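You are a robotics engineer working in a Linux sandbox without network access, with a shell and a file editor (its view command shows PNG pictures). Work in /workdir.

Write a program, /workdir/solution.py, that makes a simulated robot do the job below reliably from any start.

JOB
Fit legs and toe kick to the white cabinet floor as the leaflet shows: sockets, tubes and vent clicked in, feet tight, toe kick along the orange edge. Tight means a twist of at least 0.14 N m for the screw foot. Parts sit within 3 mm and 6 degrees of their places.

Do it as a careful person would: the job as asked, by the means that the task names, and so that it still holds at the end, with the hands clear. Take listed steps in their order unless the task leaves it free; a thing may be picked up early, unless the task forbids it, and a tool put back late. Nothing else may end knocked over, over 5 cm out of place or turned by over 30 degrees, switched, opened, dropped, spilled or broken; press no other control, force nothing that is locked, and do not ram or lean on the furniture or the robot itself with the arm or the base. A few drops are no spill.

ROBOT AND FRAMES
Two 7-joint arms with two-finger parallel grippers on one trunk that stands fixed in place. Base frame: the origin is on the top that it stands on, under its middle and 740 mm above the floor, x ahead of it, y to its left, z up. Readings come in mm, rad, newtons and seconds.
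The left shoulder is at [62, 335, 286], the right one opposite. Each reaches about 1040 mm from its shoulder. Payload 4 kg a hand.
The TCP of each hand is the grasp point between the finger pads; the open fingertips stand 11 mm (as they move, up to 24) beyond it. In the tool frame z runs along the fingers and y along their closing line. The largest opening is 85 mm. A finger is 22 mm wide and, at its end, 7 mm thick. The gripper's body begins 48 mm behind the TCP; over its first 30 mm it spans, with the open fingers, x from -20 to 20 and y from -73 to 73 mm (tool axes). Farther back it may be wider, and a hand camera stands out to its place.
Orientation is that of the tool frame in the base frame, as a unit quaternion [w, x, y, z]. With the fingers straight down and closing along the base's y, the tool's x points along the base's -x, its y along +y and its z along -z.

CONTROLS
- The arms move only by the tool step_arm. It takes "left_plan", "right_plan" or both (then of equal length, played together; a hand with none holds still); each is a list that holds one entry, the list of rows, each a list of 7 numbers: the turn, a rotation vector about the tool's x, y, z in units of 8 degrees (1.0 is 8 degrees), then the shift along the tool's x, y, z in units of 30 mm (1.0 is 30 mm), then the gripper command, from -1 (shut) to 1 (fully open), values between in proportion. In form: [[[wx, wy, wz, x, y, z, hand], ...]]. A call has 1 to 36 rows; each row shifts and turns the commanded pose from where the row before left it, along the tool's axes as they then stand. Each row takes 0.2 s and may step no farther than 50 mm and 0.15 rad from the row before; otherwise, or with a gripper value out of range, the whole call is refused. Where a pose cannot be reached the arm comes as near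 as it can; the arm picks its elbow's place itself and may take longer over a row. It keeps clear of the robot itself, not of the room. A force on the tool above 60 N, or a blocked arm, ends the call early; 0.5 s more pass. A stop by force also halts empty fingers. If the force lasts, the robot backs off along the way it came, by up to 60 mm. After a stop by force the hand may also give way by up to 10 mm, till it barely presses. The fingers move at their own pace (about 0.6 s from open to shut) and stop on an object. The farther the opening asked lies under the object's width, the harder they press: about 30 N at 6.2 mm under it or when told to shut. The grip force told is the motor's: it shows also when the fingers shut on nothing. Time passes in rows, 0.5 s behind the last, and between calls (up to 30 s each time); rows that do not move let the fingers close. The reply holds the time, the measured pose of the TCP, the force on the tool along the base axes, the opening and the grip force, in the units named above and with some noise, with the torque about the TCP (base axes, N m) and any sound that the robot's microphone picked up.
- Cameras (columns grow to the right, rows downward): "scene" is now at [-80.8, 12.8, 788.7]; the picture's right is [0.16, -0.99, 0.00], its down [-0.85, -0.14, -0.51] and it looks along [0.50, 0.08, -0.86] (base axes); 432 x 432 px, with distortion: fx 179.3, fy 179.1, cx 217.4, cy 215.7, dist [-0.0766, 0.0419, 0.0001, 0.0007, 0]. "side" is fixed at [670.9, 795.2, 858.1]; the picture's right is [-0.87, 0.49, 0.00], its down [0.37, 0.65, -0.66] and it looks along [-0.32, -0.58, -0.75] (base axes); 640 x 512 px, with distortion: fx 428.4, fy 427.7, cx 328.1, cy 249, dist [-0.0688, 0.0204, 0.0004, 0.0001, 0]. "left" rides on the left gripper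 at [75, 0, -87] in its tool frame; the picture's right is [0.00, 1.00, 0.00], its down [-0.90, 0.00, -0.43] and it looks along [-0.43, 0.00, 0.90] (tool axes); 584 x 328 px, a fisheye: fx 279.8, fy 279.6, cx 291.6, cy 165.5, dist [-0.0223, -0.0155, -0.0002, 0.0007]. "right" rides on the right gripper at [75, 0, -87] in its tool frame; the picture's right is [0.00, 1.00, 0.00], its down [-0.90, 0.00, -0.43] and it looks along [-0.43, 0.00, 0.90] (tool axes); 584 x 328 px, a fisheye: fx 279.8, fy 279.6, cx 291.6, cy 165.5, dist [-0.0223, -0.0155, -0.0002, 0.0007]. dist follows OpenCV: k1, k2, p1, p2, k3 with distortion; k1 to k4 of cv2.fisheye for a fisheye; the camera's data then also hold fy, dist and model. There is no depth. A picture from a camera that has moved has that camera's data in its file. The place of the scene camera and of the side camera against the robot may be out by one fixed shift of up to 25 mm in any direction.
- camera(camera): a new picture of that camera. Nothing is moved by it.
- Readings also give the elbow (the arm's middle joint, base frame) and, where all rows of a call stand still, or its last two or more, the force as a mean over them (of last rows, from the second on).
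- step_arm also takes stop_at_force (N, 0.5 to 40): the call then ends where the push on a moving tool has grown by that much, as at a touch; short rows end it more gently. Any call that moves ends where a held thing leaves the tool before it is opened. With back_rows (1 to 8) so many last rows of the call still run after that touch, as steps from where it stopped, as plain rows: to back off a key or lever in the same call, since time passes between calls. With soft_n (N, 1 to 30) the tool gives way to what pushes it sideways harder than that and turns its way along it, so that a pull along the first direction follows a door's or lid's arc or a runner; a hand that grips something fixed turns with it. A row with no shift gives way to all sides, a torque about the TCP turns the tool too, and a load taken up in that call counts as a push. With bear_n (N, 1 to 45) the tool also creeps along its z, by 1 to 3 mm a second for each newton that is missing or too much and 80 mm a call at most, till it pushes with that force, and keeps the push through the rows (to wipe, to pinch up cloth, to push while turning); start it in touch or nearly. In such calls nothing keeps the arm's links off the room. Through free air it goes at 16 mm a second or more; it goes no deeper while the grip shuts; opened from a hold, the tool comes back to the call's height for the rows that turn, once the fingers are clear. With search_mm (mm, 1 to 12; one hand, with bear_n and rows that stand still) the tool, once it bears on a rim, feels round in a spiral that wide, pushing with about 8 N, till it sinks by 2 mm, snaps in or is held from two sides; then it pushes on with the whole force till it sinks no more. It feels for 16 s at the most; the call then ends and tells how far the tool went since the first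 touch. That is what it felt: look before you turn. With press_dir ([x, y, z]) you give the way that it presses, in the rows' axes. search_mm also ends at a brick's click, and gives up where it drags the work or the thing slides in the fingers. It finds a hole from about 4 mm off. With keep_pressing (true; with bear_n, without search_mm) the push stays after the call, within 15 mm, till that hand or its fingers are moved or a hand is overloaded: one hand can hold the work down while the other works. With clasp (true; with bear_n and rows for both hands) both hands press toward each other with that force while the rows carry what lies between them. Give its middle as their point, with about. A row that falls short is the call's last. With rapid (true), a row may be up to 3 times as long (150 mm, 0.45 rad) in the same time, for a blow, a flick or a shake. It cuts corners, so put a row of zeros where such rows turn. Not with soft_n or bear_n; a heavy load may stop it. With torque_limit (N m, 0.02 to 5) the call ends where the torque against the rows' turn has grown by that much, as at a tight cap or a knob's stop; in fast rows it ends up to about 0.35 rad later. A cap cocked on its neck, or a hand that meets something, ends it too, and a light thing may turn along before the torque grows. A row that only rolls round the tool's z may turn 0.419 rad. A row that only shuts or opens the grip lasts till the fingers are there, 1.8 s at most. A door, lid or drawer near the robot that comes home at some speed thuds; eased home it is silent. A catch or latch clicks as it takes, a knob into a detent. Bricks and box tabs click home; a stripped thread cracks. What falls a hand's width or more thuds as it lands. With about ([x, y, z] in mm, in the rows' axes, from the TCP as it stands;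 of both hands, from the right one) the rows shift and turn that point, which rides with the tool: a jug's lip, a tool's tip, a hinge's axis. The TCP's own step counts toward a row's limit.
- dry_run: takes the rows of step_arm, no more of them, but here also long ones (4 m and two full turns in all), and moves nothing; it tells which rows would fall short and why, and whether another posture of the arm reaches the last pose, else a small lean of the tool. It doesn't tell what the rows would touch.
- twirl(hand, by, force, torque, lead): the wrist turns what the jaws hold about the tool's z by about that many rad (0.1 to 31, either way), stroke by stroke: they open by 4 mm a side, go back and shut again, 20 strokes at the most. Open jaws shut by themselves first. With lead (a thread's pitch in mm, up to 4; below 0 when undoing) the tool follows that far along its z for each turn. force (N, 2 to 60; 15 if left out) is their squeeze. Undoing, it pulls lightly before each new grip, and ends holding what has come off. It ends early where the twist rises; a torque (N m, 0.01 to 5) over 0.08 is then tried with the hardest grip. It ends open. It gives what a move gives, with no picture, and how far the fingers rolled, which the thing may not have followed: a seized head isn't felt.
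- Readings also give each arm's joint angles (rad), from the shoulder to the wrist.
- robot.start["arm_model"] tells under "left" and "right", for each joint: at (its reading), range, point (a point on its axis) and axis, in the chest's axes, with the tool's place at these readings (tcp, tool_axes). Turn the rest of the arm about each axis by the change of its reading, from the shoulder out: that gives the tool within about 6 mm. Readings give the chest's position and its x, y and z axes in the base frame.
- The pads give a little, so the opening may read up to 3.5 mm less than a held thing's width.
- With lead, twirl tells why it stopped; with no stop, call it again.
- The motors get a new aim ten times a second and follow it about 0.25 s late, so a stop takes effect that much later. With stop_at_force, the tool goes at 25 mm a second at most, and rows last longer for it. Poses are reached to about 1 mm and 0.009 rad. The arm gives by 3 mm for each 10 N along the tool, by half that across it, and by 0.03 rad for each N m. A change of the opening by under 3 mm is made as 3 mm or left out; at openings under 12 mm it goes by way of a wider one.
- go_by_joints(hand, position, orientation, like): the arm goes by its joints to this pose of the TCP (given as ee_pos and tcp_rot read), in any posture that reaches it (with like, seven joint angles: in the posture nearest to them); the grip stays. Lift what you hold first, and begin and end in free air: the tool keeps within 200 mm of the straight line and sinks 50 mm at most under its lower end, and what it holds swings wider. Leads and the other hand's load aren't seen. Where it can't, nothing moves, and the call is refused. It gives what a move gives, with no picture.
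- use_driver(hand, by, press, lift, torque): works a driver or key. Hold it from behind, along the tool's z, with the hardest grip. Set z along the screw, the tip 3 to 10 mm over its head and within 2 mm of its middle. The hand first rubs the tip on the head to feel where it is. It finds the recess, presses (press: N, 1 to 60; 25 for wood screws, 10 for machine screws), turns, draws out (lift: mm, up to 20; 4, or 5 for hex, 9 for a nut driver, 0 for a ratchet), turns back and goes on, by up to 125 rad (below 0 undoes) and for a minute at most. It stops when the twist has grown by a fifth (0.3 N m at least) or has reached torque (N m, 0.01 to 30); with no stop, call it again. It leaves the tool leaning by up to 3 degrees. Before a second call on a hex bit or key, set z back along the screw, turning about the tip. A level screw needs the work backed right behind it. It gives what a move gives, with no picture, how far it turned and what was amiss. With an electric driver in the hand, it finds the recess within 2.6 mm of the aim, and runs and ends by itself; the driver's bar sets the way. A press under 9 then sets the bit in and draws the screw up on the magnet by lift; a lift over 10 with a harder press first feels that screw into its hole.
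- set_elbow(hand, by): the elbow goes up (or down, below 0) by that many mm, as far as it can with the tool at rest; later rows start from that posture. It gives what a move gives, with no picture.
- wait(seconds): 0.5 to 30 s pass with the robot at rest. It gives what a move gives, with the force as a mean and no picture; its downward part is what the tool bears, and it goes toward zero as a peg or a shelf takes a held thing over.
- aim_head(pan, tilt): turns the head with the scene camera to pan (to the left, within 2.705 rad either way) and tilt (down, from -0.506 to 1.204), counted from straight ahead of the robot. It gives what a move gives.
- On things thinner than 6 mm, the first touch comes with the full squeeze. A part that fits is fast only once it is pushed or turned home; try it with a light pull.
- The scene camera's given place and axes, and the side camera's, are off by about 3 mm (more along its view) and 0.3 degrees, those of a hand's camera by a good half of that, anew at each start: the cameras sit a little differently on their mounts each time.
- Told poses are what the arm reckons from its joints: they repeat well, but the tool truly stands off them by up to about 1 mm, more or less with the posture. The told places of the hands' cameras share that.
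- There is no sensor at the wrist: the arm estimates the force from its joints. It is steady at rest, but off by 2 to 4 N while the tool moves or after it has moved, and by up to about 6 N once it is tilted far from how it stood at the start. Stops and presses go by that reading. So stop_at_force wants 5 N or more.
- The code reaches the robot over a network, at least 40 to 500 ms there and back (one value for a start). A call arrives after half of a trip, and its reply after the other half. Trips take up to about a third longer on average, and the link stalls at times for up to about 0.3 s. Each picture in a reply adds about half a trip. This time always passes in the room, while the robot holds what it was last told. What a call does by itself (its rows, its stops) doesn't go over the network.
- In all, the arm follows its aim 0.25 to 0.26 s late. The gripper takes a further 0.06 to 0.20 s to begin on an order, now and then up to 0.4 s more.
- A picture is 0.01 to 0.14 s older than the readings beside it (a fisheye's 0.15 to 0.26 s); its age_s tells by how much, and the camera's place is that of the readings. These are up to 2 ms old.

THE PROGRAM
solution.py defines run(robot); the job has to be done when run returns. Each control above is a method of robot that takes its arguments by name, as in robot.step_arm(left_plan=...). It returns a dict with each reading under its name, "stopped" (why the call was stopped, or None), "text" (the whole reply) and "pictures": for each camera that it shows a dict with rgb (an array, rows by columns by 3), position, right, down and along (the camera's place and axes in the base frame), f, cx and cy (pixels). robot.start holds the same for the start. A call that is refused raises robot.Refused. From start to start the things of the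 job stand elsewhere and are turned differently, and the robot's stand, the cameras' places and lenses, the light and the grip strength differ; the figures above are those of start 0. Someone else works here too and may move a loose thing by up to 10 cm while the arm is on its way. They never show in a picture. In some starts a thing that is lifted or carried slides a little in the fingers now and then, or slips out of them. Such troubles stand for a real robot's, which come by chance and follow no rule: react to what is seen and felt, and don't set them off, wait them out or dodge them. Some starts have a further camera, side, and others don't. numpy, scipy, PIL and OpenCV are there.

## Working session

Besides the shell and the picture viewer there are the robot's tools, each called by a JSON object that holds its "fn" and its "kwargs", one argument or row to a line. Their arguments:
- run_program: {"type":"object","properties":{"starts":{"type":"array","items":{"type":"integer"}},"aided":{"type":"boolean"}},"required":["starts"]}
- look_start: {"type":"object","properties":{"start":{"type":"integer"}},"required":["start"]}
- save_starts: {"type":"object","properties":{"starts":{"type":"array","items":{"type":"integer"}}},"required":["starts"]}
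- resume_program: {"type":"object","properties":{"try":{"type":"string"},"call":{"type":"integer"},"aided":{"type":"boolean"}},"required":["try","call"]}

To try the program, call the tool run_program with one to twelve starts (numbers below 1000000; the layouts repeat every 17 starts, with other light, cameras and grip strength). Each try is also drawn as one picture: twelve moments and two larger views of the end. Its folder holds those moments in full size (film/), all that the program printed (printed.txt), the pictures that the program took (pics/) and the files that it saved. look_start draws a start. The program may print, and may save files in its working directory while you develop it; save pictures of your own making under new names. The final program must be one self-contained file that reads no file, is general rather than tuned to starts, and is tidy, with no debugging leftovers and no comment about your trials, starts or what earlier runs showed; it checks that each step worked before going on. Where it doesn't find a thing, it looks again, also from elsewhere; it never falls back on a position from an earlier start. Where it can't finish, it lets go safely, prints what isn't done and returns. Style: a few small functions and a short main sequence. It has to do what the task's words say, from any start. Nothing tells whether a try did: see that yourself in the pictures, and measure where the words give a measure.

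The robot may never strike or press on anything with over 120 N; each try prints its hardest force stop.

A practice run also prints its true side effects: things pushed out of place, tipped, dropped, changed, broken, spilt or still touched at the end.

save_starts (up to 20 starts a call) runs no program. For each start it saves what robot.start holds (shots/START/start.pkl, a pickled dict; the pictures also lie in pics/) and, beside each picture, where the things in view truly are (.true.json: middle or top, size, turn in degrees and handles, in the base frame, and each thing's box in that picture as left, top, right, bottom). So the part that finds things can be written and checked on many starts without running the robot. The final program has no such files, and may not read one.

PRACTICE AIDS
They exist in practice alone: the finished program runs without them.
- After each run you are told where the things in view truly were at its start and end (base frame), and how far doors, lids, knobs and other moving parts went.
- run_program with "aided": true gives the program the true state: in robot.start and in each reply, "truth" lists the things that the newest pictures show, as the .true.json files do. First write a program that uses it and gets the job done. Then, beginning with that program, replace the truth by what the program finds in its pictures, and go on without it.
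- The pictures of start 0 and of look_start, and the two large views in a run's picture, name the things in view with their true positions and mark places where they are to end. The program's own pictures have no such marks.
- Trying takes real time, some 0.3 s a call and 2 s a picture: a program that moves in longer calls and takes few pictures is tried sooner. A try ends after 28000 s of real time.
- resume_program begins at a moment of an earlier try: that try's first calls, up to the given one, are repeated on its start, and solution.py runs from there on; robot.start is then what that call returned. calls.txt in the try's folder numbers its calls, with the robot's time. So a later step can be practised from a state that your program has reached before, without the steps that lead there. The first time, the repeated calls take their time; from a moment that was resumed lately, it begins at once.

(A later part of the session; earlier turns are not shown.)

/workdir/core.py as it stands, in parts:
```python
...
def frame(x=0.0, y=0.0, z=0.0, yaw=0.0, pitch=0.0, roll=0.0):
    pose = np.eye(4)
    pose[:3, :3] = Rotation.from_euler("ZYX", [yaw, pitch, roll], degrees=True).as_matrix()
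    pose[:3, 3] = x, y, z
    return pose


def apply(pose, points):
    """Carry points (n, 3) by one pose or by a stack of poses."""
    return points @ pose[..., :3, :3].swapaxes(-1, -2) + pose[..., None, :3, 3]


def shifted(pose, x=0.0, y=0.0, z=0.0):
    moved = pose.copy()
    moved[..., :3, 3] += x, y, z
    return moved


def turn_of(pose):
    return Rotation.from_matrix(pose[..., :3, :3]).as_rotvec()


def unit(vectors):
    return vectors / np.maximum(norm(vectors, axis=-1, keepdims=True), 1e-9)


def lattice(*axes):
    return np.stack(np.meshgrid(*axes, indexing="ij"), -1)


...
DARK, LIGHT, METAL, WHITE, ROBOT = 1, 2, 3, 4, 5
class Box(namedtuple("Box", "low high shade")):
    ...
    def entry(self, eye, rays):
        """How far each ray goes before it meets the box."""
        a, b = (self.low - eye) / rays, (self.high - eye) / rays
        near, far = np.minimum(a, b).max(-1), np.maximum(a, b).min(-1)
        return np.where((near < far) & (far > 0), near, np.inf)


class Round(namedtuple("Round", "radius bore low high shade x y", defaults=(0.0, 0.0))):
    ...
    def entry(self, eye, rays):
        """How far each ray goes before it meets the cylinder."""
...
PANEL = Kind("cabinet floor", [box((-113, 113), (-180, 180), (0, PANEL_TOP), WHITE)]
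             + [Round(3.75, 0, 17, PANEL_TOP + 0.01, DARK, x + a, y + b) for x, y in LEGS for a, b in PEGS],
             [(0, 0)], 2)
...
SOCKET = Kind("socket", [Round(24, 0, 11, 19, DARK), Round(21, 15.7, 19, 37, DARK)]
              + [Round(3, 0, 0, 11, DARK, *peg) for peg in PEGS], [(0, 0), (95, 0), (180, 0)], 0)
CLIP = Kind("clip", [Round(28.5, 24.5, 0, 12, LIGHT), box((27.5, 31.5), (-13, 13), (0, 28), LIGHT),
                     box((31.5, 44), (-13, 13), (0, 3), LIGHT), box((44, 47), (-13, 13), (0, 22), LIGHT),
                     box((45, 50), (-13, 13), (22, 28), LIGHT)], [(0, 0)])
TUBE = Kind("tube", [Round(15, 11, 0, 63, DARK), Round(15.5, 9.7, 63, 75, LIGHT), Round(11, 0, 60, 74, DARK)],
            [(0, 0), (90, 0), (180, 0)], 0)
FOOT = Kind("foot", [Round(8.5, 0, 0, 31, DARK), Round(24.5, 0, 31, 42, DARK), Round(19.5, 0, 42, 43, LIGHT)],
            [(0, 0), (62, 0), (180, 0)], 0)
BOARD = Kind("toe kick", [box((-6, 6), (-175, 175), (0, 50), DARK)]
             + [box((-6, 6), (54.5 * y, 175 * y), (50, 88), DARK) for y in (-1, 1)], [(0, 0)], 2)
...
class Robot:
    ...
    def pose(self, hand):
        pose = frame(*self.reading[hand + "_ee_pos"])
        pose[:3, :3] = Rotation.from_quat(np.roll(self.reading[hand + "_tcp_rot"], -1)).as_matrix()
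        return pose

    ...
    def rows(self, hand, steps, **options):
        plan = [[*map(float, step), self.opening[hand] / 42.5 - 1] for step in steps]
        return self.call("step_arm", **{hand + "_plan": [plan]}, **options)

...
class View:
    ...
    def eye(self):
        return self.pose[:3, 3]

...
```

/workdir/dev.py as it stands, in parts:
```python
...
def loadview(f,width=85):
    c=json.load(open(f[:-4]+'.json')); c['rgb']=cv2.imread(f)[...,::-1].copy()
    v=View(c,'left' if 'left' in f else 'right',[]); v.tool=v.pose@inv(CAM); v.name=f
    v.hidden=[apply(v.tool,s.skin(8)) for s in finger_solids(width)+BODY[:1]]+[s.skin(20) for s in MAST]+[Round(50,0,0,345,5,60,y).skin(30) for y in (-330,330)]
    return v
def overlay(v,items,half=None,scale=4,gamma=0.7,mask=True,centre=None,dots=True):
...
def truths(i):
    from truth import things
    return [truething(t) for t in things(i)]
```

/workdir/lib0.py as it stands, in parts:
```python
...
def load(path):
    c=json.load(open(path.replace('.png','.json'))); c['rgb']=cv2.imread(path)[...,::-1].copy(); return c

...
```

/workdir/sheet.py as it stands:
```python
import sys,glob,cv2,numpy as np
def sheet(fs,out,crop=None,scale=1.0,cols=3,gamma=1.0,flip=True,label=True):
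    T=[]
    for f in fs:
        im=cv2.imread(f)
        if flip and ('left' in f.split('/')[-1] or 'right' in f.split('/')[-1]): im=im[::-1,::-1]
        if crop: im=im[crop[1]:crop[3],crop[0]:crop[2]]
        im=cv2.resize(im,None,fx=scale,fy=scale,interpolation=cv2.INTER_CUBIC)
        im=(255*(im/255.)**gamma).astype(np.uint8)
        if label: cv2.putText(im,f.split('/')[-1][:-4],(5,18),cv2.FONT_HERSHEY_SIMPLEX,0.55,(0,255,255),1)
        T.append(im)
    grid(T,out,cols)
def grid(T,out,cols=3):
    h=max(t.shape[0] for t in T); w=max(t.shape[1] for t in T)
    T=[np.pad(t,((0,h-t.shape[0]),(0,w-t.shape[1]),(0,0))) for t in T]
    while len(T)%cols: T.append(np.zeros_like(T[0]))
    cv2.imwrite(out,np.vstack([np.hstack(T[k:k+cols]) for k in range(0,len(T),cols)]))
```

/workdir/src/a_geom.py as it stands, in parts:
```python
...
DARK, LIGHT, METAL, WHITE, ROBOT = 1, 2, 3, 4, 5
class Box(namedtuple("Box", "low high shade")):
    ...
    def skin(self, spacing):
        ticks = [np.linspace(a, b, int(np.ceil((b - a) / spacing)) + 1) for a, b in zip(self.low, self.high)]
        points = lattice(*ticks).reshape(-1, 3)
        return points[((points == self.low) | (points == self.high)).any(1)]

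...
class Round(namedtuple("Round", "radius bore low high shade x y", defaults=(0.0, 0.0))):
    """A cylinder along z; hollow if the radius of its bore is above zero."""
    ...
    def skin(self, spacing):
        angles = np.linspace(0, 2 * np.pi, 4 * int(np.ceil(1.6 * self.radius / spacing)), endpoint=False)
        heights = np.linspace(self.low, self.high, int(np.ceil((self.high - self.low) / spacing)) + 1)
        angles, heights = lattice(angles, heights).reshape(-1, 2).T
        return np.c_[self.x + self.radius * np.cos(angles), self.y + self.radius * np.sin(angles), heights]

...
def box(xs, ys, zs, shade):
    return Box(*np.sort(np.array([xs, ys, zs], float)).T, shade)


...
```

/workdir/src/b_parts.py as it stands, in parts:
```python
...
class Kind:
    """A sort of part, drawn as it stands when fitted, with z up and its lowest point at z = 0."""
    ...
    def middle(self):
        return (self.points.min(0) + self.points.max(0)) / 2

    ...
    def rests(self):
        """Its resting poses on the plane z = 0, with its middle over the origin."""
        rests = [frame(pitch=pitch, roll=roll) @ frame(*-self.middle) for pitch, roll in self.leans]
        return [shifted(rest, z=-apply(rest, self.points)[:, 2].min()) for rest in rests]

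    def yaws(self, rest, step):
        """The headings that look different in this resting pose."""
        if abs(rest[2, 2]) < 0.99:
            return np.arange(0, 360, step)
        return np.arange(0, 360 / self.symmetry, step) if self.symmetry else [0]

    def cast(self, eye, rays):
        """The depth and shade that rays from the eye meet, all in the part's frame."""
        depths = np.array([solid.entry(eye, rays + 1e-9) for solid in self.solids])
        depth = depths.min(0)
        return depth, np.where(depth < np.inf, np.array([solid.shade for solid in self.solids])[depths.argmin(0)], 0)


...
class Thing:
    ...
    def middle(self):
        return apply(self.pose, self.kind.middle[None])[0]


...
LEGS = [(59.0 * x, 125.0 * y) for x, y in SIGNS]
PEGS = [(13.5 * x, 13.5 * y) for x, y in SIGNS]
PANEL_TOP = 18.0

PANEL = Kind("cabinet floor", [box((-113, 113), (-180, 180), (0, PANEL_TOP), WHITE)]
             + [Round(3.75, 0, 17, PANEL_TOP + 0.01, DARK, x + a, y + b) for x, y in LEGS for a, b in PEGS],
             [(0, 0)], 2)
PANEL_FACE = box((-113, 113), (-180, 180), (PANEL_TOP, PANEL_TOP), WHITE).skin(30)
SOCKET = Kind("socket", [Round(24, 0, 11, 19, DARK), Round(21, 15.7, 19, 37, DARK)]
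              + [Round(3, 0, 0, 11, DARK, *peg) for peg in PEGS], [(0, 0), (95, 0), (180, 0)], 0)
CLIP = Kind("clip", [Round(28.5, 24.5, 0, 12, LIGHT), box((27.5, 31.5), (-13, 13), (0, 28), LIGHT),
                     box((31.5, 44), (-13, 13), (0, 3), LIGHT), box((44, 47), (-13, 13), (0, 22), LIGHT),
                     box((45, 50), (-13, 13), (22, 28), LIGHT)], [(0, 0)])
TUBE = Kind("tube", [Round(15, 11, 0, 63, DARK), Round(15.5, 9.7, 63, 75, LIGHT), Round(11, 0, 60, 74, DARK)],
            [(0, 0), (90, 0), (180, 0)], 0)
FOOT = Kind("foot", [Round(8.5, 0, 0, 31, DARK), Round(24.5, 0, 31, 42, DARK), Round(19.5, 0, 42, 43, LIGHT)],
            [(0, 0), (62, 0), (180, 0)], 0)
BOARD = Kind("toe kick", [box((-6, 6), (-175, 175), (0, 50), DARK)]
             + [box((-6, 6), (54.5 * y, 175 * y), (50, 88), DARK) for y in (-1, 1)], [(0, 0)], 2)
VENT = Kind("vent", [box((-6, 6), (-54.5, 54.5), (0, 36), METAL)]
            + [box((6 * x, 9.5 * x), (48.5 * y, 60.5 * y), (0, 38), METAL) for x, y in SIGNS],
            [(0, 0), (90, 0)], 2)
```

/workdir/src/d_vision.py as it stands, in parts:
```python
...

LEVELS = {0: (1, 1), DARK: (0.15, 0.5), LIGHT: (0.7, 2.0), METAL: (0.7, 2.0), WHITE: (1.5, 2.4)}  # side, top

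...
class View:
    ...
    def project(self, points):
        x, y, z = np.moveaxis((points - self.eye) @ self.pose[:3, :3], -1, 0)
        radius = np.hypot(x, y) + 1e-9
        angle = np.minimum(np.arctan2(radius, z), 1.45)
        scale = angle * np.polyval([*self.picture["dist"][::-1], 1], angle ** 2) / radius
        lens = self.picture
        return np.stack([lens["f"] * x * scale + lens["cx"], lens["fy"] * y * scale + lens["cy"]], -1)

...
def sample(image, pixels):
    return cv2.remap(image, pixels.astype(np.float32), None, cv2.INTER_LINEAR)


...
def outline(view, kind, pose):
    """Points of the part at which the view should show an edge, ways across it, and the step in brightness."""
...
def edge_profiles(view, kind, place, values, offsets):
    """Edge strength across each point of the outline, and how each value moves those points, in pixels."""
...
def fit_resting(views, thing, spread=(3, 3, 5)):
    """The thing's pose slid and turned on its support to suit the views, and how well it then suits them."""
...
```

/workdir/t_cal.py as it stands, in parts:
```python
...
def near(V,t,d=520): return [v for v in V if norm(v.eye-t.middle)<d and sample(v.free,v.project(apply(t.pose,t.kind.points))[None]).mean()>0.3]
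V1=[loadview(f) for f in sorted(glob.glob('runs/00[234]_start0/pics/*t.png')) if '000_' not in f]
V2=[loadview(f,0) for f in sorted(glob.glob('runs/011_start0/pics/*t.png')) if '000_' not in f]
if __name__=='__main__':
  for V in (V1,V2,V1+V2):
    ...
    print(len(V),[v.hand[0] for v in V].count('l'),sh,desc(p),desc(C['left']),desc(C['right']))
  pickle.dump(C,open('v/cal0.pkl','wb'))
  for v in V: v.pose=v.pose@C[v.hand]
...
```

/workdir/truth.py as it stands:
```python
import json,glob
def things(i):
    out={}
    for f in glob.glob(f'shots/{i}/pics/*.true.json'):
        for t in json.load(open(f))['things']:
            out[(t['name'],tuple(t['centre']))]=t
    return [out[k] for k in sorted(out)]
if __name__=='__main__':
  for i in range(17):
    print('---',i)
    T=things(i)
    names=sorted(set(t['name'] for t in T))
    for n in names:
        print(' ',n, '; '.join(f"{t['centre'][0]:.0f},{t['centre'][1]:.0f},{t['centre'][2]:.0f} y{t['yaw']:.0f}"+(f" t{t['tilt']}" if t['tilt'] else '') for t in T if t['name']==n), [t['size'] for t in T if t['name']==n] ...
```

```bash
cd /workdir && cat > t_dim.py <<'E'
from dev import *
def dims(kind,obs,span=3.0,prior=1.5):
    """obs: list of (view,pose,group). least squares for every face of every solid"""
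    names=[];rows=[];res=[];wt=[]; G=sorted(set(g for _,_,g in obs))
    for v,p,g in obs:
        pts,acr,st=outline(v,kind,p)
        if len(pts)<5: continue
        offs=np.arange(-span,span+.1,.5)
        S,Mv=edge_profiles(v,kind,lambda _,x:shifted(p,x[0],x[1])@frame(yaw=0) if x[2]==0 else frame(*p[:3,3],yaw=x[2])@frame(*-p[:3,3])@p,np.zeros(3),offs)
        px=v.project(apply(p,pts)); n=unit(v.project(apply(p,pts+.1*acr))-px)
        c=np.zeros(len(pts))
        for w in (1.5,1,1,1,1,1):
            W=np.exp(-.5*((offs-c[:,None])/w)**2)*S**2; e=W.sum(1)+1e-9; c=W@offs/e
        D=[];names=[]
        for i,s in enumerate(kind.solids):
            if isinstance(s,Round):
                rel=pts[:,:2]-(s.x,s.y); r=norm(rel,axis=1); rad=np.c_[unit(rel),0*r]; inz=(pts[:,2]>s.low-1e-6)&(pts[:,2]<s.high+1e-6)
                on=inz&((abs(r-s.radius)<1e-6)|(abs(r-s.bore)<1e-6))
                L=[('r',s.radius,rad*(inz&(abs(r-s.radius)<1e-6))[:,None]),('b',s.bore,rad*(inz&(abs(r-s.bore)<1e-6))[:,None]),('z0',s.low,np.outer(on&(abs(pts[:,2]-s.low)<1e-6),[0,0,1])),('z1',s.high,np.outer(on&(abs(pts[:,2]-s.high)<1e-6),[0,0,1]))]
                if kind is PANEL: L=[('x',s.x,np.outer(on,[1,0,0])),('y',s.y,np.outer(on,[0,1,0])),L[0]]
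            else:
                ins=((pts>s.low-1e-6)&(pts<s.high+1e-6)).all(1)
                L=[('xyz'[a]+str(j),b[a],np.outer(ins&(abs(pts[:,a]-b[a])<1e-6),np.eye(3)[a])) for a in range(3) for j,b in enumerate((s.low,s.high))]
            for nm,val,d in L:
                names.append((i,nm,val)); D.append(((v.project(apply(p,pts+.01*d))-px)*n).sum(1)/.01)
        A=np.zeros((len(pts),3*len(G))); A[:,3*G.index(g):3*G.index(g)+3]=Mv
        rows.append(np.c_[np.transpose(D),A]); res.append(c); wt.append(e/(e+.06))
    A=np.vstack(rows); r=np.concatenate(res); w0=np.concatenate(wt); w=w0
    for _ in range(10):
        H=A.T@(w[:,None]*A)+np.eye(A.shape[1])/prior**2*.25; x=np.linalg.solve(H,A.T@(w*r)); w=w0/(1+((r-A@x)/.6)**2)
    sd=.5*np.sqrt(np.diag(inv(H))); last=None
    for (i,nm,val),d,s in zip(names,x,sd):
        if s<.7*prior: print(('\n  %d:'%i if i!=last and (kind is not PANEL or i%4==1) else ''),'%s %.1f>%.1f(%.1f)'%(nm,val,val+d,s),end=''); last=i
    print('\n  rms px',np.sqrt((w*(r-A@x)**2).sum()/w.sum()).round(2),len(r))
if __name__=='__main__':
    from t_cal import *
    C=pickle.load(open('v/cal0.pkl','rb'))
    for v in V1+V2: v.pose=v.pose@C[v.hand]
    tiles=[]
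    for k in (PANEL,SOCKET,CLIP,TUBE,FOOT,BOARD):
        obs=[]
        for g,t in enumerate(T):
            if t.kind is k:
                V=near(V1,t,380 if k in(PANEL,BOARD) else 300)
                if not V: continue
                p,sh=fit_resting(V,t); obs+=[(v,p,g) for v in V]; print(k.name,len(V),'%.2f'%sh,Thing(k,p).middle-t.middle,end='; ')
        dims(k,obs)
        obs.sort(key=lambda o:norm(o[0].eye-o[1][:3,3]))
        if k in (SOCKET,CLIP): tiles+=[overlay(v,[(k,p)]) for v,p,g in obs[:4]]
    grid(tiles,'v/a.png',4)
E
python3 t_dim.py
```

```text
cabinet floor 11 0.98 [ 1.15 -0.11  0.  ];  x0 -113.0>-112.8(0.3) x1 113.0>112.5(0.3) y0 -180.0>-180.2(0.3) y1 180.0>179.7(0.3) z0 0.0>0.8(0.4) z1 18.0>18.5(0.1)
  1: x -72.5>-72.1(0.3) y -138.5>-138.5(0.3) r 3.8>3.5(0.1) x -72.5>-72.0(0.3) y -111.5>-111.6(0.3) r 3.8>3.4(0.1) x -45.5>-45.0(0.3) y -138.5>-138.5(0.3) r 3.8>3.3(0.1) x -45.5>-45.1(0.3) y -111.5>-111.6(0.3) r 3.8>3.5(0.1)
  5: x -72.5>-72.4(0.3) y 111.5>111.2(0.3) r 3.8>3.9(0.1) x -72.5>-72.4(0.3) y 138.5>138.2(0.3) r 3.8>3.9(0.1) x -45.5>-45.3(0.3) y 111.5>111.2(0.3) r 3.8>3.8(0.1) x -45.5>-45.4(0.3) y 138.5>138.2(0.3) r 3.8>3.9(0.1)
  9: x 45.5>45.5(0.4) y -138.5>-138.7(0.5) r 3.8>3.4(0.3) x 45.5>45.9(0.4) y -111.5>-111.5(0.4) r 3.8>3.4(0.1) x 72.5>72.6(0.4) y -138.5>-138.4(0.6) r 3.8>3.5(0.4) x 72.5>72.7(0.4) y -111.5>-111.6(0.4) r 3.8>3.7(0.2)
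  13: x 45.5>45.5(0.3) y 111.5>111.1(0.4) r 3.8>3.7(0.1) x 45.5>45.5(0.3) y 138.5>138.1(0.4) r 3.8>3.6(0.1) x 72.5>72.4(0.3) y 111.5>111.1(0.4) r 3.8>3.9(0.1) x 72.5>72.6(0.3) y 138.5>137.6(0.4) r 3.8>3.9(0.1)
  rms px 0.23 2638
socket 2 0.47 [ 1.15 -0.81  0.  ]; socket 2 0.48 [1.3  0.56 0.  ]; socket 4 0.30 [ 0.9  -0.62  0.  ]; 
  0: r 24.0>24.9(0.0) z0 11.0>11.4(0.2) z1 19.0>20.1(0.1)
  1: r 21.0>21.2(0.0) b 15.7>17.1(0.0) z0 19.0>18.3(0.2) z1 37.0>36.5(0.1)
  2: r 3.0>3.6(0.1) z0 0.0>1.3(0.4) z1 11.0>10.4(1.0)
  3: r 3.0>3.0(0.3) z0 0.0>0.3(0.7)
  4: r 3.0>3.1(0.2) z0 0.0>0.7(0.6) z1 11.0>11.1(0.8)
  5: r 3.0>3.3(0.3) z0 0.0>-1.5(1.0)
  rms px 0.46 1066
clip 5 0.54 [-0.2  -1.31  0.  ]; clip 5 0.40 [ 0.81 -0.07  0.  ]; 
  0: r 28.5>29.3(0.0) b 24.5>25.0(0.0) z0 0.0>0.2(0.3) z1 12.0>13.6(0.0)
  1: x0 27.5>28.6(0.1) x1 31.5>31.4(0.1) y0 -13.0>-13.3(0.1) y1 13.0>13.0(0.1) z0 0.0>-0.1(0.5) z1 28.0>27.7(0.1)
  2: x0 31.5>33.2(0.1) x1 44.0>44.0(0.2) y0 -13.0>-13.2(0.2) y1 13.0>13.0(0.2) z0 0.0>-1.5(0.9) z1 3.0>3.7(0.2)
  3: x0 44.0>45.7(0.1) x1 47.0>48.3(0.4) y0 -13.0>-12.4(0.3) y1 13.0>11.7(0.3) z1 22.0>22.9(0.2)
  4: x0 45.0>47.1(0.1) x1 50.0>50.4(0.1) y0 -13.0>-13.2(0.2) y1 13.0>13.2(0.2) z1 28.0>27.7(0.1)
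  rms px 0.29 1501
tube 1 0.71 [0.73 0.76 0.  ]; tube 3 0.54 [0.65 0.39 0.  ]; tube 4 0.68 [ 0.91 -0.79  0.  ]; tube 3 0.62 [-0.11 -0.37  0.  ]; 
  0: r 15.0>15.6(0.0) b 11.0>9.4(0.4) z0 0.0>1.4(0.4) z1 63.0>63.6(0.4)
  1: r 15.5>15.9(0.1) b 9.7>11.9(0.2) z0 63.0>63.6(0.4) z1 75.0>75.8(0.4)
  2: r 11.0>12.4(0.4) z0 60.0>58.9(0.5) z1 74.0>75.3(0.4)
  rms px 0.34 1136
foot 1 0.51 [ 0.   -1.41  0.  ]; foot 2 0.65 [ 0.79 -1.1   0.  ]; foot 2 0.62 [ 0.95 -0.25  0.  ]; foot 3 0.65 [ 0.76 -0.24  0.  ]; 
  0: r 8.5>9.2(0.1) z0 0.0>1.8(0.3) z1 31.0>32.7(0.4)
  1: r 24.5>25.4(0.0) z0 31.0>32.4(0.1) z1 42.0>42.7(0.1)
  2: r 19.5>19.3(0.0) z0 42.0>43.3(0.3) z1 43.0>43.6(0.1)
  rms px 0.31 1081
toe kick 5 0.73 [ 0.9 -0.5  0. ]; 
  0: x0 -6.0>-6.4(0.2) x1 6.0>5.6(0.2) y0 -175.0>-172.2(0.5) y1 175.0>176.4(0.4) z0 0.0>0.6(0.2) z1 50.0>49.5(0.1)
  1: x0 -6.0>-5.9(0.2) x1 6.0>5.6(0.2) y0 -175.0>-173.0(0.5) y1 -54.5>-53.9(0.4) z0 50.0>49.1(0.8) z1 88.0>87.7(0.1)
  2: x0 -6.0>-6.0(0.2) x1 6.0>5.6(0.2) y0 54.5>57.6(0.4) y1 175.0>176.8(0.4) z0 50.0>48.9(0.9) z1 88.0>87.1(0.1)
  rms px 0.3 1023
```

View /workdir/v/a.png

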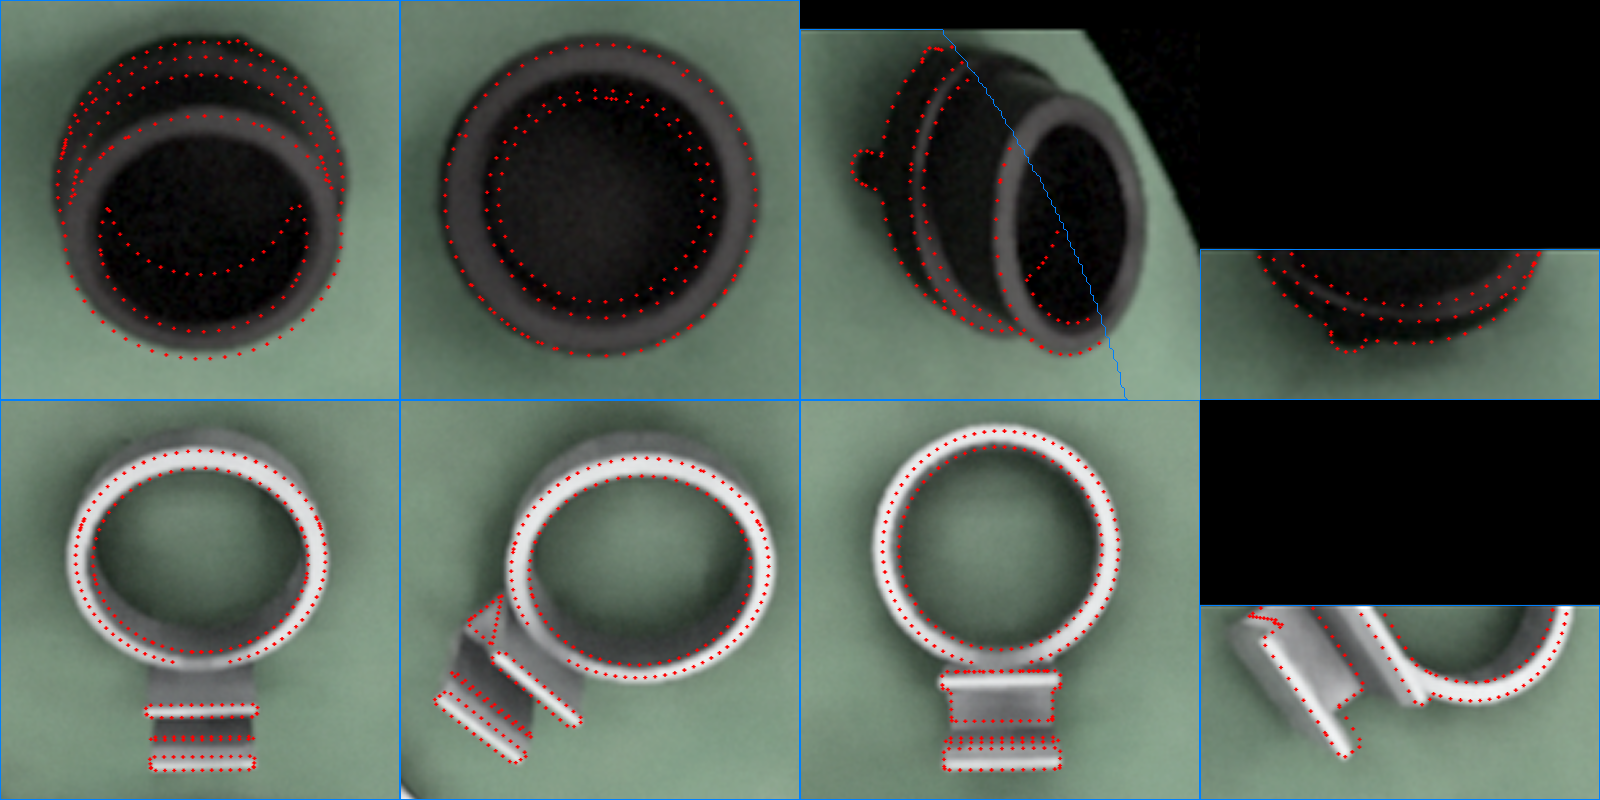

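```bash
cd /workdir/src && python3 - <<'E'
s=open('b_parts.py').read()
a=s.index('PANEL = Kind'); b=s.index('BOARD = Kind')
s=s[:a]+'''PANEL = Kind("cabinet floor", [box((-113, 113), (-180, 180), (0, PANEL_TOP), WHITE)]
             + [Round(3.7, 0, 17, PANEL_TOP + 0.01, HOLLOW, x + a, y + b) for x, y in LEGS for a, b in PEGS],
             [(0, 0)], 2)
PANEL_FACE = box((-113, 113), (-180, 180), (PANEL_TOP, PANEL_TOP), WHITE).skin(30)
SOCKET = Kind("socket", [Round(24.9, 0, 11, 19.5, DARK), Round(21.2, 17, 19.5, 37, DARK),
                         Round(17, 0, 19.5, 36.9, HOLLOW)] + [Round(3.1, 0, 0, 11, DARK, *peg) for peg in PEGS],
              [(0, 0), (95, 0), (180, 0)], 0)
CLIP = Kind("clip", [Round(29.3, 25, 0, 13.8, LIGHT), box((28.6, 31.4), (-13, 13), (0, 28), LIGHT),
                     box((31.4, 45.5), (-13, 13), (0, 3.7), LIGHT), box((45.5, 48.3), (-13, 13), (0, 22), LIGHT),
                     box((47.1, 50.4), (-13, 13), (22, 28), LIGHT)], [(0, 0)])
TUBE = Kind("tube", [Round(15.4, 0, 0, 63, DARK), Round(15.8, 12, 63, 75, LIGHT), Round(12, 0, 63, 74.9, HOLLOW)],
            [(0, 0), (90, 0), (180, 0)], 0)
FOOT = Kind("foot", [Round(9.2, 0, 0, 32, DARK), Round(25.3, 0, 32, 42.5, DARK), Round(19.3, 0, 42.5, 43.4, LIGHT)],
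            [(0, 0), (62, 0), (180, 0)], 0)
'''+s[b:]
open('b_parts.py','w').write(s)
E
sed -i 's/^DARK, LIGHT, METAL, WHITE, ROBOT = .*/HOLLOW, DARK, LIGHT, METAL, WHITE, ROBOT = range(1, 7)/' a_geom.py
sed -i 's/LEVELS = {0: (1, 1), DARK/LEVELS = {0: (1, 1), HOLLOW: (0.15, 0.15), DARK/' d_vision.py
cd .. && sed -i 's/Round(50,0,0,345,5,60,y)/Round(50,0,0,345,ROBOT,60,y)/' dev.py && sed -i 's/for k in (PANEL,SOCKET,CLIP,TUBE,FOOT,BOARD)/for k in (SOCKET,CLIP,TUBE,FOOT)/; s/for v,p,g in obs\[:4\]/for v,p,g in obs[:2]/; s/if k in (SOCKET,CLIP): tiles/if 1: tiles/' t_dim.py && python3 t_dim.py; python3 -c "
from truth import *
print({t['name']:t['size'] for t in things(0)+things(7)})"
```

```text
socket 1 0.59 [ 0.5  -0.34  0.  ]; socket 2 0.62 [0.97 0.38 0.  ]; socket 4 0.67 [ 0.24 -0.65  0.  ]; 
  0: r 24.9>24.9(0.0) z0 11.0>11.3(0.2) z1 19.5>20.0(0.1)
  1: r 21.2>21.3(0.0) b 17.0>17.5(0.0) z0 19.5>18.3(0.2) z1 37.0>36.7(0.1)
  2: r 17.0>17.0(0.0) z0 19.5>21.2(0.9) z1 36.9>37.1(0.1)
  3: r 3.1>3.7(0.2) z0 0.0>1.1(0.5)
  4: r 3.1>3.3(0.2) z0 0.0>0.9(0.5)
  5: r 3.1>3.4(0.2) z0 0.0>1.3(0.6) z1 11.0>11.7(0.8)
  6: r 3.1>3.0(0.4)
  rms px 0.41 1138
clip 5 0.88 [ 0.69 -1.    0.  ]; clip 5 0.83 [ 0.51 -0.76  0.  ]; 
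  0: r 29.3>29.4(0.0) b 25.0>25.1(0.0) z0 0.0>-0.3(0.4) z1 13.8>13.7(0.0)
  1: x0 28.6>28.6(0.1) x1 31.4>31.5(0.1) y0 -13.0>-13.2(0.1) y1 13.0>13.0(0.1) z0 0.0>-2.4(0.5) z1 28.0>27.7(0.1)
  2: x0 31.4>33.0(0.1) x1 45.5>45.4(0.1) y0 -13.0>-13.1(0.2) y1 13.0>13.1(0.2) z0 0.0>-2.0(0.7) z1 3.7>3.5(0.2)
  3: x0 45.5>46.0(0.1) x1 48.3>47.2(0.9) y0 -13.0>-12.6(0.3) y1 13.0>11.7(0.2) z1 22.0>23.3(0.2)
  4: x0 47.1>47.4(0.1) x1 50.4>50.4(0.1) y0 -13.0>-13.3(0.2) y1 13.0>13.2(0.2) z0 22.0>20.7(0.4) z1 28.0>27.6(0.1)
  rms px 0.31 1497
tube 1 0.92 [0.22 0.86 0.  ]; tube 3 0.66 [ 0.51 -0.06  0.  ]; tube 4 0.84 [ 0.77 -0.72  0.  ]; tube 3 0.66 [ 0.11 -0.48  0.  ]; 
  0: r 15.4>15.5(0.0) z0 0.0>1.5(0.4) z1 63.0>63.6(0.4)
  1: r 15.8>15.7(0.0) b 12.0>11.6(0.1) z0 63.0>63.6(0.4) z1 75.0>75.7(0.4)
  2: r 12.0>11.1(0.2) z0 63.0>63.0(0.1) z1 74.9>74.3(0.4)
  rms px 0.38 1133
foot 1 0.93 [ 0.05 -1.06  0.  ]; foot 2 0.83 [ 0.81 -0.56  0.  ]; foot 2 0.88 [ 0.9  -0.21  0.  ]; foot 3 0.80 [ 0.62 -0.22  0.  ]; 
  0: r 9.2>9.3(0.1) z0 0.0>2.0(0.3) z1 32.0>31.8(0.3)
  1: r 25.3>25.4(0.0) z0 32.0>32.5(0.1) z1 42.5>42.7(0.1)
  2: r 19.3>19.3(0.0) z0 42.5>43.3(0.3) z1 43.4>43.6(0.1)
  rms px 0.32 1115
{'cabinet floor': [360.0, 226.0, 18.0], 'leg socket': [48.0, 48.0, 37.0], 'leg tube': [31.0, 31.0, 75.0], 'screw foot': [49.0, 49.0, 43.0], 'toe kick board': [350.0, 12.0, 88.0], 'toe kick clip': [57.0, 78.0, 28.0], 'air vent': [121.0, 19.0, 38.0]}
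```

View /workdir/v/a.png

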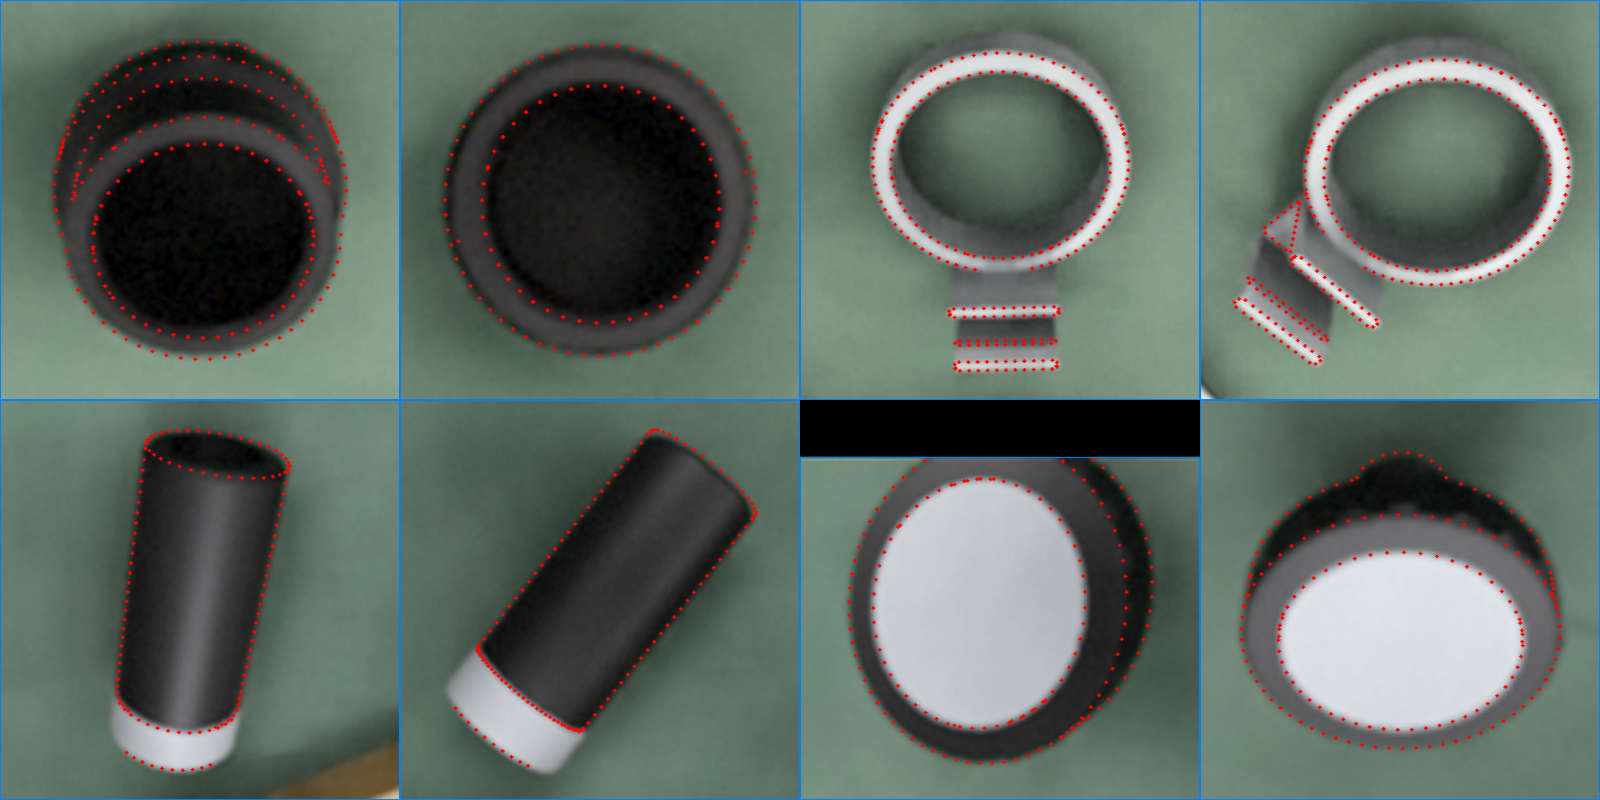

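```bash
cd /workdir/src && sed -i 's/Round(21.2, 17, 19.5, 37, DARK)/Round(21.2, 17.3, 19.5, 37, DARK)/; s/Round(17, 0, 19.5, 36.9, HOLLOW)/Round(17.3, 0, 19.5, 36.9, HOLLOW)/; s/Round(15.8, 12, 63, 75, LIGHT), Round(12, 0, 63, 74.9, HOLLOW)/Round(15.7, 11.5, 63, 75, LIGHT), Round(11.5, 0, 63, 74.9, HOLLOW)/' b_parts.py && cat > e_find.py <<'E'

# ---------------------------------------------------------------- finding things

PIXEL = 3.0
EVIDENCE = {0: (1, -0.6, -0.6), HOLLOW: (-1, 1, -1), DARK: (-1, 1, -1), LIGHT: (-1, -0.3, 1), METAL: (-0.7, 0.3, 1),
            WHITE: (-1, -1, 1)}   # what ground, dark and light say for a shade; 0 is the margin round a part


def level_points(cells, z):
    return np.concatenate([cells, np.full(cells.shape[:-1] + (1,), z)], -1)


@lru_cache(None)
def stencil(kind, rest, yaw):
    """The part as seen from above: for each layer of height, what each cell says for it."""
    pose = frame(yaw=yaw) @ kind.rests[rest]
    reach = np.ceil(abs(apply(pose, kind.points)[:, :2]).max(0) / PIXEL) + 3
    cells = level_points(PIXEL * lattice(*(np.arange(-n, n + 1) for n in reach)), 0)
    eye = apply(inv(pose), np.array([[0, 0, 1e5]]))[0]
    depth, shades = kind.cast(eye, unit(apply(inv(pose), cells) - eye))
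    heights = np.where(shades, 1e5 - depth, -1).astype(np.float32)
    heights = np.where(shades, heights, cv2.dilate(heights, np.ones((5, 5))))
    shades[shades == HOLLOW] = DARK if kind is not PANEL else WHITE
    weights = np.zeros(shades.shape + (3,), np.float32)
    for shade in np.unique(shades):
        group = (shades == shade) & (heights >= 0)
        weights[group] = np.array(EVIDENCE[shade]) / group.sum() / len(np.unique(shades))
    layers = 8 * np.round(heights / 8)
    return {z: weights * (layers == z)[..., None] for z in np.unique(layers[heights >= 0])}


def best_views(views, thing, count=3):
    """The views that show the thing largest, from above and with the least in the way."""
    def merit(view):
        sight = view.eye - thing.middle
        shown = sample(view.free, view.project(apply(thing.pose, thing.kind.points[::7]))[None]).mean()
        return shown ** 2 * sight[2] ** 2 / norm(sight) ** 4
    merits = np.array([merit(view) for view in views])
    return [views[i] for i in np.argsort(-merits)[:count] if merits[i] > 0.15 * merits.max()]


class Search:
    """A search for parts in a stretch of the table, in the views laid over each other at several heights."""

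    def __init__(self, views, low=(-110, -790), high=(790, 790)):
        self.views, self.layers = views, {}
        self.cells = lattice(*(np.arange(a, b, PIXEL) for a, b in zip(low, high)))

    def layer(self, z):
        if z not in self.layers:
            points, total = level_points(self.cells, z), 1e-4
            for view in self.views:
                sight = view.eye - points
                weight = (sight[..., 2] / norm(sight, axis=-1)) ** 6 * (400 / norm(sight, axis=-1)) ** 2
                total = total + weight[..., None] * sample(view.classes, view.project(points))
            self.layers[z] = (total[..., :3] / (total[..., 3:] + 0.01)).astype(np.float32)
        return self.layers[z]

    def scores(self, kind, rest, yaw, support):
        total = 0
        for z, weights in stencil(kind, rest, yaw).items():
            rows, columns = np.array(weights.shape[:2]) // 2
            layer = cv2.copyMakeBorder(self.layer(z + 8 * round(support / 8)), rows, rows, columns, columns, 0)
            total = total + cv2.matchTemplate(layer, weights, cv2.TM_CCORR)
        return total

    def find(self, kind, count, panel=None, barred=None):
        """Up to count likely places of the part, as (merit, thing), the best first. barred: cells to leave out."""
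        step = 6 if np.ptp(kind.points, axis=0).max() > 200 else 15
        guesses = [(rest, yaw) for rest, pose in enumerate(kind.rests) for yaw in kind.yaws(pose, step)]
        support = np.zeros(self.cells.shape[:2])
        if panel is not None and kind is not PANEL:
            support[(abs(apply(inv(panel), level_points(self.cells, 0))[..., :2]) < (113, 180)).all(-1)] = PANEL_TOP
        best, choice = np.full(support.shape, -1.0), np.zeros(support.shape, int)
        for (index, (rest, yaw)), z in product(enumerate(guesses), np.unique(support)):
            scores = self.scores(kind, rest, yaw, z)
            better = (scores > best) & (support == z)
            best[better], choice[better] = scores[better], index
        if barred is not None:
            best[barred] = -1
        found = []
        while len(found) < count and best.max() > 0.3:
            cell = np.unravel_index(best.argmax(), best.shape)
            rest, yaw = guesses[choice[cell]]
            thing = Thing(kind, frame(*self.cells[cell], support[cell], yaw) @ kind.rests[rest])
            thing.pose, share = fit_resting(best_views(self.views, thing), thing, (2.5, 2.5, step / 2))
            found.append((best[cell] + share, thing, best[cell], share))
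            best[norm(self.cells - self.cells[cell], axis=-1) < 28] = -1
        return sorted(found, key=lambda entry: -entry[0])

E
cd /workdir && cat > t_find.py <<'E'
from dev import *
import time
def surveyviews(run,n=8,w=0):
    fs=[f for f in sorted(glob.glob(run+'/pics/*t.png')) if '000_' not in f][:n]
    return [loadview(f,w) for f in fs]
def rep(k,F,T):
    out=[]
    for m,t,a,b in F:
        d=[(norm(t.middle-u.middle),u) for u in T if u.kind is k]; d,u=min(d,key=lambda x:x[0]) if d else (99,None)
        ang=np.degrees(norm(turn_of(inv(u.pose)@t.pose))) if u else 0
        if u and not k.symmetry: ang=np.degrees(np.arccos(np.clip(u.pose[:3,2]@t.pose[:3,2],-1,1)))
        out.append('%.2f+%.2f'%(a,b)+(' ok%.1f/%.0f'%(d,ang) if d<10 else ' X(%d,%d,%d)'%(*t.middle[:2],10*t.pose[2,2])))
    print('  ',k.name,' | '.join(out))
if __name__=='__main__':
  for run in sys.argv[1:]:
    i=int(run.split('start')[1]); T=truths(i%17); V=surveyviews(run); t0=time.time()
    S=Search(V); F=S.find(PANEL,2); rep(PANEL,F,T); panel=F[0][1].pose
    V=surveyviews(run)
    for v in V: v.panel=panel
    S=Search(V)
    for k,n in ((BOARD,2),(SOCKET,6),(CLIP,4),(TUBE,6),(FOOT,6),(VENT,3)): rep(k,S.find(k,n,panel),T)
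    print(i,'%.1fs'%(time.time()-t0))
    cv2.imwrite('v/a%d.png'%i,np.vstack([255*S.layer(z)[::-1,::-1][...,[2,0,1]] for z in (0,32)]))
E
python3 t_find.py runs/011_start0 runs/011_start6 runs/011_start12; python3 -c "
import cv2,numpy as np
cv2.imwrite('v/a.png',np.hstack([cv2.imread('v/a%d.png'%i) for i in (0,6,12)]))"
```

```text
   cabinet floor 0.62+0.67 ok4.4/0 | 0.58+0.30 X(357,122,10)
   toe kick 0.41+0.60 ok7.8/0 | 0.39+0.46 X(517,-193,10)
   socket 0.80+0.55 ok3.2/0 | 0.81+0.39 ok1.3/180 | 0.82+0.36 ok1.8/180 | 0.75+0.37 ok0.7/180 | 0.56+0.23 X(152,92,0) | 0.55+0.19 X(507,-323,0)
   clip 0.47+0.68 ok2.8/1 | 0.48+0.61 ok1.9/1 | 0.36+0.16 X(489,500,10) | 0.38+0.08 X(514,408,9)
   tube 0.79+0.53 ok0.3/0 | 0.58+0.63 ok1.7/1 | 0.59+0.56 ok3.5/1 | 0.53+0.26 X(147,167,-10) | 0.54+0.15 X(506,-342,-10) | 0.55+0.09 X(237,-169,-10)
   foot 0.64+0.67 ok1.5/0 | 0.70+0.60 ok1.4/0 | 0.81+0.29 X(139,177,-10) | 0.80+0.31 X(256,409,-10) | 0.78+0.30 X(132,429,-10) | 0.65+0.26 X(159,327,-10)
   vent 0.59+0.52 X(566,502,0) | 0.56+0.35 X(-79,553,0) | 0.55+0.31 X(-79,524,0)
0 26.9s
   cabinet floor 0.56+0.70 ok4.7/0 | 0.54+0.02 X(607,-684,10)
   toe kick 0.40+0.19 X(489,-272,10) | 0.38+0.19 X(489,-303,10)
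   socket 0.66+0.52 ok2.2/0 | 0.80+0.32 ok1.5/180 | 0.75+0.30 ok1.9/180 | 0.71+0.32 ok0.4/180 | 0.65+0.23 X(53,-413,0) | 0.53+0.26 X(138,-227,0)
   clip 0.59+0.72 ok3.1/0 | 0.49+0.65 ok2.6/1 | 0.37+0.13 X(517,338,10) | 0.36+0.12 X(552,374,10)
   tube 0.75+0.63 ok2.5/0 | 0.69+0.61 ok2.2/0 | 0.67+0.15 X(53,-425,-10) | 0.51+0.27 X(453,-496,-10) | 0.49+0.19 X(177,452,-10) | 0.47+0.11 X(145,-212,-10)
   foot 0.56+0.81 ok3.0/0 | 0.85+0.30 X(171,439,-10) | 0.73+0.31 X(244,351,-10) | 0.57+0.44 ok3.3/0 | 0.71+0.27 X(282,272,-10) | 0.65+0.33 X(323,367,-10)
   vent 0.63+0.60 X(483,153,0) | 0.56+0.30 X(-80,527,0) | 0.54+0.30 X(-79,496,0)
6 26.6s
   cabinet floor 0.68+0.83 ok0.8/180 | 0.62+0.48 X(234,-11,9)
   toe kick 0.41+0.60 ok6.9/0 | 0.38+0.51 X(518,-243,10)
   socket 0.62+0.70 ok1.8/0 | 0.80+0.46 ok0.9/180 | 0.80+0.45 ok0.8/180 | 0.80+0.45 ok1.6/180 | 0.54+0.34 X(668,-233,0) | 0.58+0.12 X(516,-419,0)
   clip 0.59+0.82 ok0.9/1 | 0.50+0.70 ok0.9/1 | 0.37+0.17 X(159,472,9) | 0.37+0.10 X(180,440,9)
   tube 0.72+0.74 ok2.2/0 | 0.55+0.54 ok1.2/2 | 0.50+0.34 X(395,-382,0) | 0.59+0.22 X(511,-433,-10) | 0.48+0.19 X(643,-265,-10) | 0.53+0.08 X(407,-407,-10)
   foot 0.74+0.83 ok1.2/0 | 0.68+0.85 ok1.1/0 | 0.83+0.30 X(463,372,-10) | 0.79+0.34 X(216,271,-10) | 0.78+0.33 X(253,382,-10) | 0.65+0.32 X(371,458,-10)
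   vent 0.56+0.36 X(-78,-478,0) | 0.58+0.30 X(-78,-508,0) | 0.55+0.30 X(-76,533,0)
12 26.5s[ WARN:0@27.226] global loadsave.cpp:1063 imwrite_ Unsupported depth image for selected encoder is fallbacked to CV_8U.
```

View /workdir/v/a.png

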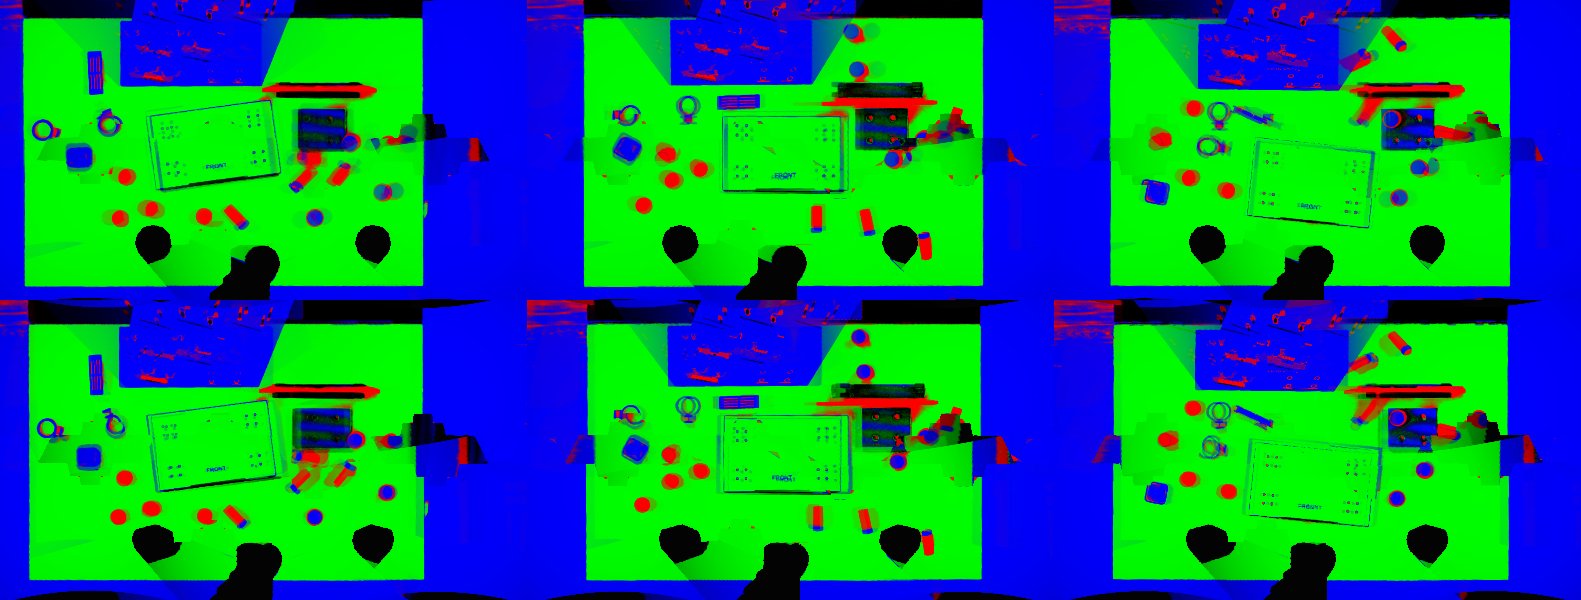

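```bash
cd /workdir && cat > t_mask.py <<'E'
from dev import *
tiles=[]
for f,w in (('runs/011_start6/pics/014_left.png',0),('runs/011_start6/pics/000_right.png',85),('runs/007_start0/pics/007_left.png',48),('runs/009_start0/pics/069_left.png',30)):
    v=loadview(f,w); im=(255*(v.picture['rgb'][...,::-1]/255.)**.5).astype(np.uint8)
    im=cv2.resize(im,None,fx=1.4,fy=1.4,interpolation=cv2.INTER_CUBIC); m=cv2.resize(v.free,None,fx=1.4,fy=1.4)
    cs,_=cv2.findContours((m>0.5).astype(np.uint8),cv2.RETR_LIST,cv2.CHAIN_APPROX_NONE); cv2.drawContours(im,cs,-1,(0,0,255),1); tiles.append(im[100:])
grid(tiles,'v/a.png',2)
E
python3 t_mask.py
```

```text
(no output)
```

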